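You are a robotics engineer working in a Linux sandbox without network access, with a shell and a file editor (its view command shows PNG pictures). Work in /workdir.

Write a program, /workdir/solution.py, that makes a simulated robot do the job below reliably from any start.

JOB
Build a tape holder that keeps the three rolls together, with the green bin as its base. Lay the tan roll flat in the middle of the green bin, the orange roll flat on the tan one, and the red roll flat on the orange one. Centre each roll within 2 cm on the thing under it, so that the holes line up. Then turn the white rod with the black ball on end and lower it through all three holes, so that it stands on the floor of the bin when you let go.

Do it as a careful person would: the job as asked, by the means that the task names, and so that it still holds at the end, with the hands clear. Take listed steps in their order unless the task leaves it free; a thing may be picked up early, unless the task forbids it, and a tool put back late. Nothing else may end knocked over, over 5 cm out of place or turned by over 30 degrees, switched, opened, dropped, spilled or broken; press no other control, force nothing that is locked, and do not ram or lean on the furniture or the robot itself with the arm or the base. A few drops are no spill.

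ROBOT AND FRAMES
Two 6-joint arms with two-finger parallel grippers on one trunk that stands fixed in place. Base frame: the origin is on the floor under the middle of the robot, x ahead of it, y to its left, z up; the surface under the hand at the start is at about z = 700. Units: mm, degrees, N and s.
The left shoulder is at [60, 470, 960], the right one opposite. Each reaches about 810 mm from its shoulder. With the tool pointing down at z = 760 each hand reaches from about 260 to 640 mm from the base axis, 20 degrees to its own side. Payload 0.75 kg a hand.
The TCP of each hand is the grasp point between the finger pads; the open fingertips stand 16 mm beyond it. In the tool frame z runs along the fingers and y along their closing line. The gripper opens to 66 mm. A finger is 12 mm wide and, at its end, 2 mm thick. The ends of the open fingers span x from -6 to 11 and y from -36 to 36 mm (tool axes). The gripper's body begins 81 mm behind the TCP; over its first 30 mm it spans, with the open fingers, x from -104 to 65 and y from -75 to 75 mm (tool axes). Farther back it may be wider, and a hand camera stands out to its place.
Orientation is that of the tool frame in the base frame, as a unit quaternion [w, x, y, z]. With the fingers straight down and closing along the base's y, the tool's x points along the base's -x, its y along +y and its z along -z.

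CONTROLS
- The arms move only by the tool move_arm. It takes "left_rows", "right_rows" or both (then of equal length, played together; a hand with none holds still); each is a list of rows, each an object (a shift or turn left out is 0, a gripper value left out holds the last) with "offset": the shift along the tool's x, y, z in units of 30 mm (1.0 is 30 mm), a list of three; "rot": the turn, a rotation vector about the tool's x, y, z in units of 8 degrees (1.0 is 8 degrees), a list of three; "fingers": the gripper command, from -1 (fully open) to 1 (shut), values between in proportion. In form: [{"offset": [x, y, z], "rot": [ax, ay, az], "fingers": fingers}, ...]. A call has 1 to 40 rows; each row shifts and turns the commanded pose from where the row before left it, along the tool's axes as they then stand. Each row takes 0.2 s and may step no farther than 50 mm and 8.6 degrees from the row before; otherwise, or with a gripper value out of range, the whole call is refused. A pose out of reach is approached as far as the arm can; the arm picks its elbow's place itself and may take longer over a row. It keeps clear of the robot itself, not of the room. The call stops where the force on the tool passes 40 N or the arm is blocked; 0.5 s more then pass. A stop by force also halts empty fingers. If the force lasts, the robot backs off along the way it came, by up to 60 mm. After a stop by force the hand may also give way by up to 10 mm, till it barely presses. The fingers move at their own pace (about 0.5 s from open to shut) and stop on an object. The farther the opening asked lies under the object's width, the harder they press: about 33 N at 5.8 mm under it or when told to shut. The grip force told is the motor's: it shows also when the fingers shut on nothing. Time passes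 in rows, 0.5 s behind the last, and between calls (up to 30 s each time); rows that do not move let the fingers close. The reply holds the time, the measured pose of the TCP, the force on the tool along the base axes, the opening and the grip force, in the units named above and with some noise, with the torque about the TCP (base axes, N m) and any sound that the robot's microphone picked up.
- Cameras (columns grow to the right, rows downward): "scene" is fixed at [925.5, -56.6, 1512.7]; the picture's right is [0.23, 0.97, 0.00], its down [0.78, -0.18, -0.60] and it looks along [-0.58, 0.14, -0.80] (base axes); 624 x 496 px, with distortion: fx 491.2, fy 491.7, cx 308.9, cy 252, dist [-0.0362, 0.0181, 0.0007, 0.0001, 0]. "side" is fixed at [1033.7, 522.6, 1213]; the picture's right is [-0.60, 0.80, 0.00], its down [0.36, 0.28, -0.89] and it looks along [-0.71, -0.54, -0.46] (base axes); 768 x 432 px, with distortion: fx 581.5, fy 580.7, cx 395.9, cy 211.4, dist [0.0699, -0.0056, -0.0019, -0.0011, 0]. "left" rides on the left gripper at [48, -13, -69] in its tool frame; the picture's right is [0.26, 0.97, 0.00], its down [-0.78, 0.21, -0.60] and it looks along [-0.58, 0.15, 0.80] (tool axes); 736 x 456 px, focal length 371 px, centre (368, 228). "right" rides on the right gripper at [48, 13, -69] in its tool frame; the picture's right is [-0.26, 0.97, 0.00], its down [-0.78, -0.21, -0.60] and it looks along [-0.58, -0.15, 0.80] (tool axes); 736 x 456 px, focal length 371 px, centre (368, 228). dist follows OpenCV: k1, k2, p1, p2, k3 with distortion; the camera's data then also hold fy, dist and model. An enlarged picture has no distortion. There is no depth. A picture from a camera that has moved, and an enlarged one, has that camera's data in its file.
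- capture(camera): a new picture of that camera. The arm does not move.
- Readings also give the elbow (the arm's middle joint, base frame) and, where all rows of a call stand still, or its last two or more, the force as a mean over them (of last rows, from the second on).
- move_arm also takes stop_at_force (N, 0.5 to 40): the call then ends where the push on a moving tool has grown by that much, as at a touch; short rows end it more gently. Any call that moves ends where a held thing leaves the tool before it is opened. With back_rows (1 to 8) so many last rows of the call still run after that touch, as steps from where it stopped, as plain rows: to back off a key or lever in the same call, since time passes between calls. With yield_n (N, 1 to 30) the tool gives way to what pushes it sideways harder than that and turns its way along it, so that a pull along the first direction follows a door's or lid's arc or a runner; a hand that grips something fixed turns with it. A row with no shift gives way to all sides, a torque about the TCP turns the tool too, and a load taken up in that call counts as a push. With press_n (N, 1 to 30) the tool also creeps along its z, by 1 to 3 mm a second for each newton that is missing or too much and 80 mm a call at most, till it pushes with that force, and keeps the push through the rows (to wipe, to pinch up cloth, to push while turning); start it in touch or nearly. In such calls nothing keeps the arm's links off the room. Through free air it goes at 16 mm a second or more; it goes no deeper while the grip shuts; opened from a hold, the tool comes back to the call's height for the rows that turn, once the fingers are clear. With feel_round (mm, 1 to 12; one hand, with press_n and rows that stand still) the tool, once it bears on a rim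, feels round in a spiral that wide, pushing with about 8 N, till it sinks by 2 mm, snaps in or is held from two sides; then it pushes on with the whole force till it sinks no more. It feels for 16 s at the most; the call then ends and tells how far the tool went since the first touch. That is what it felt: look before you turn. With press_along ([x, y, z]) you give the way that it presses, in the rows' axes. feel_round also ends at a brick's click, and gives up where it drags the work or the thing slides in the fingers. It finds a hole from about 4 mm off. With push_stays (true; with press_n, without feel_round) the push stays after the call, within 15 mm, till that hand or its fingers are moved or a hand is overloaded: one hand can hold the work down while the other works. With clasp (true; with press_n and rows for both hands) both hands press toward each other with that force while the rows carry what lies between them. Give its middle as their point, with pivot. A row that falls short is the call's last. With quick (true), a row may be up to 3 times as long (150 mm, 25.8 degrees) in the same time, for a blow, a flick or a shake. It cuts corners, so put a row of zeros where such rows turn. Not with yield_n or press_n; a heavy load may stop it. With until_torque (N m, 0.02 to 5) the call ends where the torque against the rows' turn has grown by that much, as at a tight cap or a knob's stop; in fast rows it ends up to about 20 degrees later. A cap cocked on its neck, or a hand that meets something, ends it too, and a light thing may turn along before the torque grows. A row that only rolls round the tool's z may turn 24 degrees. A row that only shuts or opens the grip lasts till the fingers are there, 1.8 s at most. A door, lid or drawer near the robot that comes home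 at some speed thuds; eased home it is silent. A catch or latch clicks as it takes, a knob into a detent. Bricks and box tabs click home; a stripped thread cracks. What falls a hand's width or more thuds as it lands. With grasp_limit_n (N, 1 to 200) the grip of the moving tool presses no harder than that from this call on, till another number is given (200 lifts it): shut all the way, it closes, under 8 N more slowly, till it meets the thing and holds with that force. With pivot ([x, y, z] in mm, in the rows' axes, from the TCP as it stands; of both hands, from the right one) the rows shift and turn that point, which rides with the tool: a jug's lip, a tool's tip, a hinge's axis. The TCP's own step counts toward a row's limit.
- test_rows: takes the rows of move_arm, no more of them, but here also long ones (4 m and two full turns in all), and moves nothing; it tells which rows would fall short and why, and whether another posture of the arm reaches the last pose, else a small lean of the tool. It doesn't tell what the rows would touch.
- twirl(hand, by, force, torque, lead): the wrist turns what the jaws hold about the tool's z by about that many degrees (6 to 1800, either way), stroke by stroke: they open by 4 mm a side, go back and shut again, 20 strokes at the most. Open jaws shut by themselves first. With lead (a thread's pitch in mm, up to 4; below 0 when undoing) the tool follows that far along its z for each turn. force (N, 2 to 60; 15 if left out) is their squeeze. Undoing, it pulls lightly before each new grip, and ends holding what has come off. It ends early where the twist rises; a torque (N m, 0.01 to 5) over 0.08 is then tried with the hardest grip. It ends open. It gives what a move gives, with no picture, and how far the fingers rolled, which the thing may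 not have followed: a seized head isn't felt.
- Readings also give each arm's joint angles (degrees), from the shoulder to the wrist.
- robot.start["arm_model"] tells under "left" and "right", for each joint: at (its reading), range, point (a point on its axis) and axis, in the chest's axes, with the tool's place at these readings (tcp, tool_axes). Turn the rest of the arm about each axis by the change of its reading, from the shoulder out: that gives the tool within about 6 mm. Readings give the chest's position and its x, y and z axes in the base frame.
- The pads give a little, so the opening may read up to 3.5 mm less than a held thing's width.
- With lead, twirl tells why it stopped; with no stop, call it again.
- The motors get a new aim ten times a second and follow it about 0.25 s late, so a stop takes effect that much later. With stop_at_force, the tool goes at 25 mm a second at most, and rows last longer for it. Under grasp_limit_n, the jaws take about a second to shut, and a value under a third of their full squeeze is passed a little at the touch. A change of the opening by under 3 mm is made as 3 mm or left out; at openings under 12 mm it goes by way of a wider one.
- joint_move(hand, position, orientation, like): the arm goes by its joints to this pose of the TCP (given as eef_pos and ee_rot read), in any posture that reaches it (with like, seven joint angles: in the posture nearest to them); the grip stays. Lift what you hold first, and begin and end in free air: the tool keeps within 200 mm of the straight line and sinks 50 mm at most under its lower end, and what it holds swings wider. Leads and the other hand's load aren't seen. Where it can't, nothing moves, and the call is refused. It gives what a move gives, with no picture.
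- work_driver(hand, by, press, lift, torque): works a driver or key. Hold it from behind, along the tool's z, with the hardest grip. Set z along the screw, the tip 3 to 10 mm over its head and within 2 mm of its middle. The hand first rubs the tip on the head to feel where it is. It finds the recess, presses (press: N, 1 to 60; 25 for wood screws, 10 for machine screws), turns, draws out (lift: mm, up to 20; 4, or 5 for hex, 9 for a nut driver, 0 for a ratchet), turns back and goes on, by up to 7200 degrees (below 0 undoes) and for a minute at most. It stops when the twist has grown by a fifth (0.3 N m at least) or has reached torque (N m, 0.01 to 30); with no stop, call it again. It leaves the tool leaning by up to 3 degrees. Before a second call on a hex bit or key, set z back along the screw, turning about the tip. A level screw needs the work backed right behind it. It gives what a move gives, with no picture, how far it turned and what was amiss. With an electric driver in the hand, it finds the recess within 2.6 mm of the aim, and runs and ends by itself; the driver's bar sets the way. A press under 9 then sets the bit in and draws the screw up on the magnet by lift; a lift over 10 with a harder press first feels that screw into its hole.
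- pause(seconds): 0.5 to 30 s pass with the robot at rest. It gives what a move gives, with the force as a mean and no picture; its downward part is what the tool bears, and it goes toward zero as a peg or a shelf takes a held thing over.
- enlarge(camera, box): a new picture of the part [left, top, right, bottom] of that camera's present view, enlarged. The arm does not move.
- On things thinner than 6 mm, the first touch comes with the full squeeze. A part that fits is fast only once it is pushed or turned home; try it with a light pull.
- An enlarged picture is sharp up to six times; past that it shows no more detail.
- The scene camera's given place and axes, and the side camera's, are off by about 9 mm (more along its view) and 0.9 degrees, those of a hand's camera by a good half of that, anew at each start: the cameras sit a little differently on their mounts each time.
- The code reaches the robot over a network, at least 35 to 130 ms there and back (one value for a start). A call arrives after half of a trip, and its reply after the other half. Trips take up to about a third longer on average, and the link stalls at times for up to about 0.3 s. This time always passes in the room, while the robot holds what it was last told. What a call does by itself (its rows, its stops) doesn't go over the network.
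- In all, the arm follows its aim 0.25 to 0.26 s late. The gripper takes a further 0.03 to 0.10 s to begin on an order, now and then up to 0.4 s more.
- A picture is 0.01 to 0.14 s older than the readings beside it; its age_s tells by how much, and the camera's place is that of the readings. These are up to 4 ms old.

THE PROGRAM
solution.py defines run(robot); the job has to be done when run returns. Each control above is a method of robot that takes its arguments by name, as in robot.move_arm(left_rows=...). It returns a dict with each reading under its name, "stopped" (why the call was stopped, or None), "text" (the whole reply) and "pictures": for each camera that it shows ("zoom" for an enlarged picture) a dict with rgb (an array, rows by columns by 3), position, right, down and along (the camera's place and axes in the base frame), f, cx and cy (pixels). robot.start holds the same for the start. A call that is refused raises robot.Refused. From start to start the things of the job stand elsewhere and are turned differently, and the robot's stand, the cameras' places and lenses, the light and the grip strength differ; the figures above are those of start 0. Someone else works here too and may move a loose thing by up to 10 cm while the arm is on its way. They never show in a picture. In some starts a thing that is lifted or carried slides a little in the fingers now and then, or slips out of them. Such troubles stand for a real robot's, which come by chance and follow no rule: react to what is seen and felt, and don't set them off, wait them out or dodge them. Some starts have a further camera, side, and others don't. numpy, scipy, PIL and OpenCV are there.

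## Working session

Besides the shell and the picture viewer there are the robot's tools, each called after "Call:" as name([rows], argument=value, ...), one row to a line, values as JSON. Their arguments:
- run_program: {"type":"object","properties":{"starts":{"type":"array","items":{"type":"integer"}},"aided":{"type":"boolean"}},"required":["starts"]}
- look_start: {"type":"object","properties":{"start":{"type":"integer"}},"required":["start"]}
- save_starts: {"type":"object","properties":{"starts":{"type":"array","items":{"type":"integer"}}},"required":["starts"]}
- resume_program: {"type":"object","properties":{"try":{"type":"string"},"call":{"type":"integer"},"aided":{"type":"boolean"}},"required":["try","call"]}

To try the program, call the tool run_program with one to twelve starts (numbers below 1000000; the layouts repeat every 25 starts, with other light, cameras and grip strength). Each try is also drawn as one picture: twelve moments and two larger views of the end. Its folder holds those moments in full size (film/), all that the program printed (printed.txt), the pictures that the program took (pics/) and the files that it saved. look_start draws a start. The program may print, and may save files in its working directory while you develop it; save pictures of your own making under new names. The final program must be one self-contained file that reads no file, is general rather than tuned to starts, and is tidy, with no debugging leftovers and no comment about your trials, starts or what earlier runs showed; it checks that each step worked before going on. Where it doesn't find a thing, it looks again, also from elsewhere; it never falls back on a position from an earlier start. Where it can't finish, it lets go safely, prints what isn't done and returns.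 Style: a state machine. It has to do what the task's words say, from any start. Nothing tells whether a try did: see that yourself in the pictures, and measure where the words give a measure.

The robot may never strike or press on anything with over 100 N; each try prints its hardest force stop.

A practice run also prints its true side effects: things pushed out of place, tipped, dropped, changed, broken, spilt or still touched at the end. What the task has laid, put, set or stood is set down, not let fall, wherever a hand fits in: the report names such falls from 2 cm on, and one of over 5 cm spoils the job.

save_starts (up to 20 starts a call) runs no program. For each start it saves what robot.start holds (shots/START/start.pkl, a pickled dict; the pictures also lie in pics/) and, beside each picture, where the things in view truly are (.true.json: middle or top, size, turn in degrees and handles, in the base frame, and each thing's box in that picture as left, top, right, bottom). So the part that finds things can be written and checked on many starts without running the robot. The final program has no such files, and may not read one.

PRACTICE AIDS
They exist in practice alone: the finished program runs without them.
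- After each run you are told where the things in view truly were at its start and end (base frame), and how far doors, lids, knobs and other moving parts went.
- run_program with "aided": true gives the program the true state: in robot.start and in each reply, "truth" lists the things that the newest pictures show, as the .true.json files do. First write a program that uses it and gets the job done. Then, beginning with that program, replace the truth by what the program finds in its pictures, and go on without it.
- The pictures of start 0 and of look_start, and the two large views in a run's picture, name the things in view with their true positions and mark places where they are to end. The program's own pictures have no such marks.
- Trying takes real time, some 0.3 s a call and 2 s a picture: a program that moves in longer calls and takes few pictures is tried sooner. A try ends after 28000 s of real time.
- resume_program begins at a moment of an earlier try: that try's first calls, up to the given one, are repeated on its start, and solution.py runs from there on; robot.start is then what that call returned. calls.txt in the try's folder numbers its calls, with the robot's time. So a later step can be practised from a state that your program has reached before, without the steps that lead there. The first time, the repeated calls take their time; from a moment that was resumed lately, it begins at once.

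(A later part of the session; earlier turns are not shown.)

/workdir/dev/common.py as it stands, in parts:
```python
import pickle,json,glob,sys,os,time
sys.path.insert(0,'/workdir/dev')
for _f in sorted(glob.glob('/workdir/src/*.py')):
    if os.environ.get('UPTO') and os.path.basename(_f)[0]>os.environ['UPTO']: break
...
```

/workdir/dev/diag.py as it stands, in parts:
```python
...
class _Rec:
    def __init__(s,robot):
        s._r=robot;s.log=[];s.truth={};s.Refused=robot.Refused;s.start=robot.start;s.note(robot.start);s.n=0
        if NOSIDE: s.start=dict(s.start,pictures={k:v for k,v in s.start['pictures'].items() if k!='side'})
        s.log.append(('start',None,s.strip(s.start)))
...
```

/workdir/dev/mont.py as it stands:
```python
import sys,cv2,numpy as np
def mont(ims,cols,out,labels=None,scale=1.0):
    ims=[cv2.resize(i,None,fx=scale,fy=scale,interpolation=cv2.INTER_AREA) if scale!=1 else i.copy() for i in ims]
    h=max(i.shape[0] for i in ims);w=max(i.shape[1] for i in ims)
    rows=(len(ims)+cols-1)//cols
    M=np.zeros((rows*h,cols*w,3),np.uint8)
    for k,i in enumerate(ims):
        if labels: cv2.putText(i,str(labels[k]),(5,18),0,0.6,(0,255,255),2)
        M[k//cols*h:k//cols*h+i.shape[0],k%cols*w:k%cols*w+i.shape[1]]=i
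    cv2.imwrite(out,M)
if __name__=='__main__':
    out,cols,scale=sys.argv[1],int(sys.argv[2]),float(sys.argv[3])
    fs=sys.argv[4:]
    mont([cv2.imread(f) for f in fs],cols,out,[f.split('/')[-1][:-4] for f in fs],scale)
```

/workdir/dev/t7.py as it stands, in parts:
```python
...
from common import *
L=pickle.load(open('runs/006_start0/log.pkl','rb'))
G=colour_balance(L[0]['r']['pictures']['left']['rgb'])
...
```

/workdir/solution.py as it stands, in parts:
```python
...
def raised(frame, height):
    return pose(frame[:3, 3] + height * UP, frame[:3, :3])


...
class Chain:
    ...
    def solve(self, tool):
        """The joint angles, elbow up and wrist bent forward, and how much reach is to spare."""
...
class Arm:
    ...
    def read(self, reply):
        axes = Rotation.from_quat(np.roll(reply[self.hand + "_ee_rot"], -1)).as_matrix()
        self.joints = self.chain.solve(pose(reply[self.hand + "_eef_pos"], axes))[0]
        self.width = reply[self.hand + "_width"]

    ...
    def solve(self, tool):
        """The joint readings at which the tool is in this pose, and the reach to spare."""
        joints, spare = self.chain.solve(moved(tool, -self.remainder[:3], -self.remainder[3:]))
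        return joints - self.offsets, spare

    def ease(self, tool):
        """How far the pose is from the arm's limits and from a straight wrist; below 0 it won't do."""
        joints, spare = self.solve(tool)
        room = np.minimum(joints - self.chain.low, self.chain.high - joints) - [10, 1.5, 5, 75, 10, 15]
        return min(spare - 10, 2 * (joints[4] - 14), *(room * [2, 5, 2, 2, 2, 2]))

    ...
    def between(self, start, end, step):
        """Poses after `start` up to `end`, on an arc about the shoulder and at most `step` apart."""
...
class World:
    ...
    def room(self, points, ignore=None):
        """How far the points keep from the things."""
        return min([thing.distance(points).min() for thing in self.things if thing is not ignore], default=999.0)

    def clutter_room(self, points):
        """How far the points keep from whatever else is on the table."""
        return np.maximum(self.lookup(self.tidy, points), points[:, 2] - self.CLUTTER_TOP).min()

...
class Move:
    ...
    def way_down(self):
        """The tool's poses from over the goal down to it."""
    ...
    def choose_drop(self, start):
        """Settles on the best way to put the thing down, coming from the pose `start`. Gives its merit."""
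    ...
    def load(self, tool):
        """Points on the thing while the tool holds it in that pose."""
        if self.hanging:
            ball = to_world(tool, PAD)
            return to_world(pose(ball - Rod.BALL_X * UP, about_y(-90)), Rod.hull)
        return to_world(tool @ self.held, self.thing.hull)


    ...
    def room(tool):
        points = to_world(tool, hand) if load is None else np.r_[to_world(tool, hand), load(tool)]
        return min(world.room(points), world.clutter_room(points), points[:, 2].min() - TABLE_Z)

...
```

View /workdir/runs/011_start1/film.png

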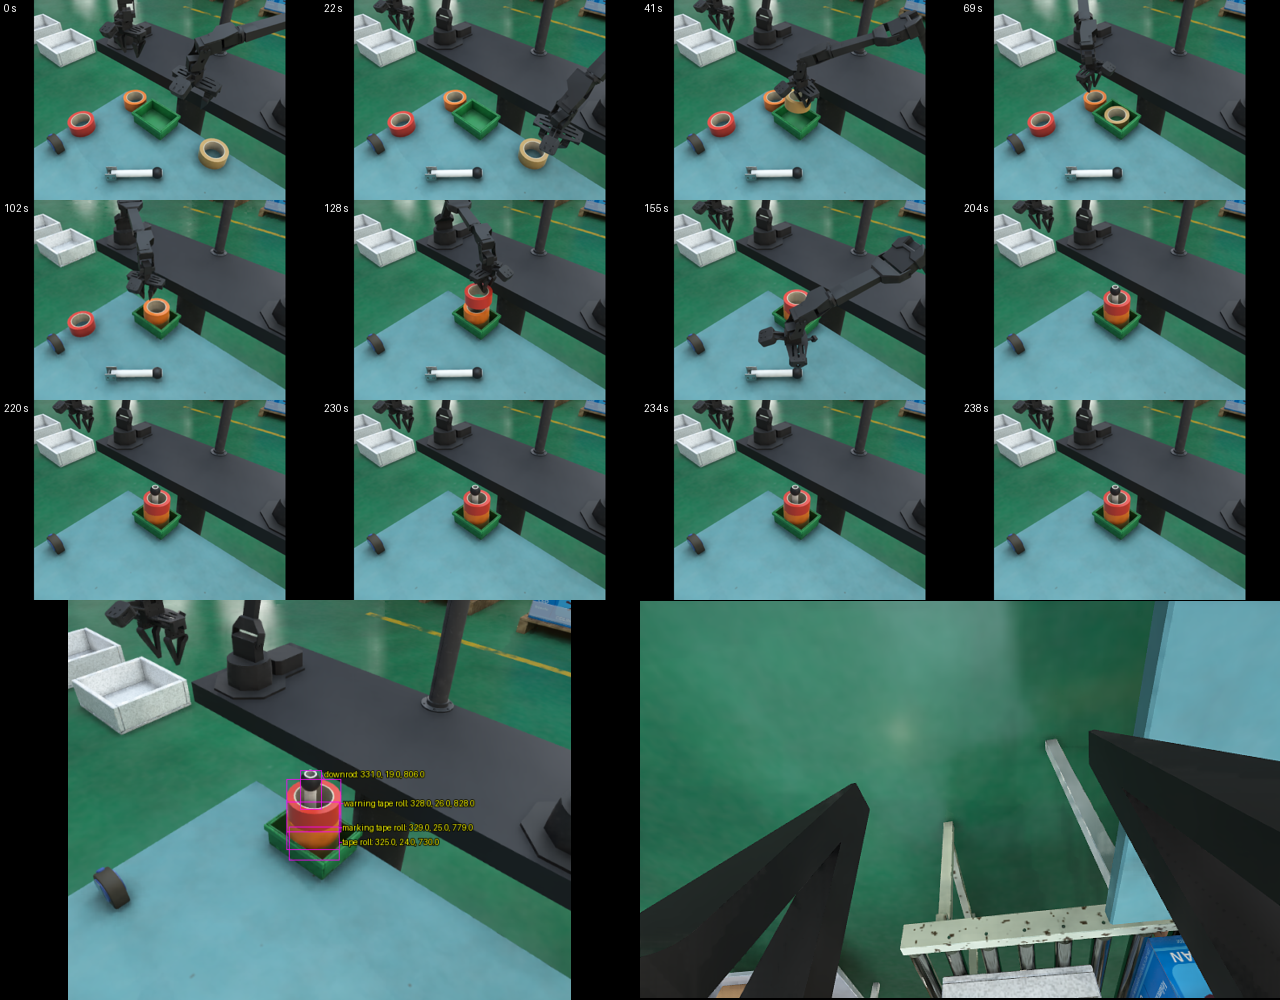

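```bash
cd /workdir && ls runs/011_start1 runs/011_start1/pics | head -30; cat > dev/replay.py <<'E'
"""usage: from replay import *; job=replay('runs/011_start1', upto=call number)"""
import sys;sys.path.insert(0,'/workdir/dev')
from common import *
import common
from PIL import Image
class Stop(BaseException): pass
class Player:
    replay=True
    class Refused(Exception): pass
    def __init__(s,d,upto=10**9):
        s.d=d;s.log=pickle.load(open(d+'/log.pkl','rb'));s.n=0;s.upto=upto;s.start=s.reply(0)
    def reply(s,n):
        r=dict(s.log[n][2])
        if r.get('pictures'):
            ps={}
            for k,p in r['pictures'].items():
                f=glob.glob(f'{s.d}/pics/{n+1 if n else 0:03d}_{k}*.png') or glob.glob(f'{s.d}/pics/{n:03d}_{k}*.png')
                ps[k]=dict(p,rgb=np.array(Image.open(f[0]).convert('RGB'))) if f else p
            r['pictures']=ps
        return r
    def __getattr__(s,name):
        def call(**kw):
            if s.n>=s.upto or s.n+1>=len(s.log): raise Stop('end')
            if s.log[s.n+1][0]!=name: raise Stop(f'diverged at {s.n+1}: {name} vs {s.log[s.n+1][0]}')
            s.n+=1
            if isinstance(s.log[s.n][2],tuple): raise s.Refused(s.log[s.n][2][1])
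            return s.reply(s.n)
        return call
def replay(d,upto=10**9,src=None):
    """runs the solution that made the run (src file) or the current sources; gives namespace and job"""
    ns={}
    code=open(src).read() if src else ''.join(open(f).read() for f in sorted(glob.glob('/workdir/src/*.py')))+open('/workdir/dev/diag.py').read()
    exec(compile(code,'sol','exec'),ns)
    keep={}
    init=ns['Job'].__init__
    def new(self,robot): keep['job']=self;init(self,robot)
    ns['Job'].__init__=new
    try: ns['run'](Player(d,upto))
    except Stop as e: print('replay:',e)
    return ns,keep['job']
E
cp solution.py runs/011_start1/sol.py
cat > dev/r1.py <<'E'
from replay import *
ns,job=replay('runs/011_start1',149)
m=job.move;a=m.arm;W=job.world
print(m.choose_drop(a.tool),m.yaw)
end=m.way_down()[0]
for t in [a.tool,*a.between(a.tool,end,22)]:
    pts=m.load(t)
    print(t[:3,3],a.solve(t)[0],[round(a.ease(raised(t,l))) for l in(0,8,16,24,40,60)],W.room(pts),W.clutter_room(pts))
E
time python3 dev/r1.py | tail -22 | cut -c1-220
```

```text
runs/011_start1:
calls.txt
film
film.png
pics
printed.txt
solution.py

runs/011_start1/pics:
000_left.json
000_left.png
000_right.json
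000_right.png
000_scene.json
000_scene.png
000_side.json
000_side.png
005_scene.json
005_scene.png
006_side.json
006_side.png
009_scene.json
009_scene.png
010_side.json
010_side.png
011_left.json
011_left.png
013_scene.json
013_scene.png
014_side.jsonTraceback (most recent call last):
  File "/workdir/dev/r1.py", line 2, in <module>
    ns,job=replay('runs/011_start1',149)
           ~~~~~~^^^^^^^^^^^^^^^^^^^^^^^
  File "/workdir/dev/replay.py", line 38, in replay
    try: ns['run'](Player(d,upto))
                   ~~~~~~^^^^^^^^
  File "/workdir/dev/replay.py", line 11, in __init__
    s.d=d;s.log=pickle.load(open(d+'/log.pkl','rb'));s.n=0;s.upto=upto;s.start=s.reply(0)
                            ~~~~^^^^^^^^^^^^^^^^^^^
FileNotFoundError: [Errno 2] No such file or directory: 'runs/011_start1/log.pkl'

real	0m1.072s
user	0m0.547s
sys	0m0.158s
```

```bash
cd /workdir && ls runs/*/*.pkl *.pkl 2>/dev/null; find / -name "log.pkl" -newer runs/010_start0/calls.txt 2>/dev/null | head; ls runs/011_start1/pics | wc -l; ls runs/011_start1/pics | sed -n '20,400p' | grep png | tr '\n' ' '; du -sh runs/*; df -h /workdir; head -24 runs/011_start1/calls.txt | tr '\n' ';'; ls runs/010_start0 runs/009_start0
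```

```text
runs/003_start0/log.pkl
runs/004_start0/log.pkl
runs/005_start0/log.pkl
runs/006_start0/log.pkl
runs/007_start0/log.pkl
runs/008_start0/sysid.pkl
runs/008_start1/sysid.pkl
/workdir/runs/003_start0/log.pkl
/workdir/runs/006_start0/log.pkl
/workdir/runs/007_start0/log.pkl
/workdir/runs/004_start0/log.pkl
/workdir/runs/005_start0/log.pkl
288
013_scene.png 014_side.png 015_left.png 017_left.png 019_left.png 030_left.png 033_scene.png 034_side.png 035_left.png 036_zoom.png 037_zoom.png 039_left.png 040_zoom.png 041_zoom.png 044_left.png 045_zoom.png 046_zoom.png 048_left.png 049_zoom.png 050_zoom.png 054_left.png 055_zoom.png 056_zoom.png 059_scene.png 060_side.png 063_scene.png 064_side.png 065_right.png 067_right.png 069_right.png 081_right.png 083_scene.png 084_side.png 085_right.png 086_zoom.png 087_zoom.png 089_right.png 090_zoom.png 091_zoom.png 094_right.png 095_zoom.png 096_zoom.png 098_right.png 099_zoom.png 100_zoom.png 104_right.png 105_zoom.png 106_zoom.png 109_scene.png 110_side.png 113_scene.png 114_side.png 115_right.png 117_right.png 119_right.png 123_right.png 125_scene.png 126_side.png 127_right.png 128_zoom.png 129_zoom.png 131_right.png 132_zoom.png 133_zoom.png 135_right.png 136_zoom.png 137_zoom.png 140_right.png 141_zoom.png 142_zoom.png 145_right.png 146_zoom.png 147_zoom.png 150_scene.png 151_side.png 153_scene.png 154_side.png 155_left.png 157_left.png 159_left.png 165_scene.png 166_side.png 168_left.png 169_zoom.png 170_zoom.png 172_left.png 174_scene.png 175_side.png 176_left.png 177_zoom.png 178_zoom.png 180_left.png 181_zoom.png 182_zoom.png 184_left.png 185_zoom.png 186_zoom.png 189_left.png 190_zoom.png 191_zoom.png 194_left.png 195_zoom.png 196_zoom.png 199_scene.png 200_side.png 204_scene.png 205_side.png 206_scene.png 207_side.png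 208_scene.png 209_side.png 210_scene.png 211_side.png 212_scene.png 213_side.png 214_scene.png 215_side.png 216_scene.png 217_side.png 218_scene.png 219_side.png 220_scene.png 221_side.png 222_scene.png 223_side.png 224_scene.png 225_side.png 226_scene.png 227_side.png 228_scene.png 229_side.png 230_scene.png 231_side.png 232_scene.png 233_side.png 18M	runs/003_start0
50M	runs/004_start0
46M	runs/005_start0
80M	runs/006_start0
120M	runs/007_start0
9.4M	runs/008_start0
9.9M	runs/008_start1
36M	runs/009_start0
7.5M	runs/010_start0
65M	runs/011_start1
Filesystem      Size  Used Avail Use% Mounted on
/dev/vda        252G  2.1G   80G   3% /
1 5.5 s move_arm;2 10.5 s move_arm;3 10.6 s capture;4 10.6 s capture;5 19.3 s move_arm;6 19.3 s capture;7 19.4 s capture;8 19.9 s capture;9 22.4 s move_arm;10 22.4 s capture;11 22.4 s capture;12 23.0 s capture;13 24.7 s move_arm;14 24.7 s capture;15 26.6 s move_arm;16 26.6 s capture;17 27.7 s move_arm;18 28.6 s move_arm;19 30.4 s move_arm;20 31.3 s move_arm;21 32.3 s move_arm;22 34.6 s move_arm;23 35.6 s move_arm;24 36.9 s move_arm;runs/009_start0:
calls.txt
film
film.png
pics
printed.txt
solution.py

runs/010_start0:
calls.txt
film
film.png
pics
printed.txt
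solution.py
```

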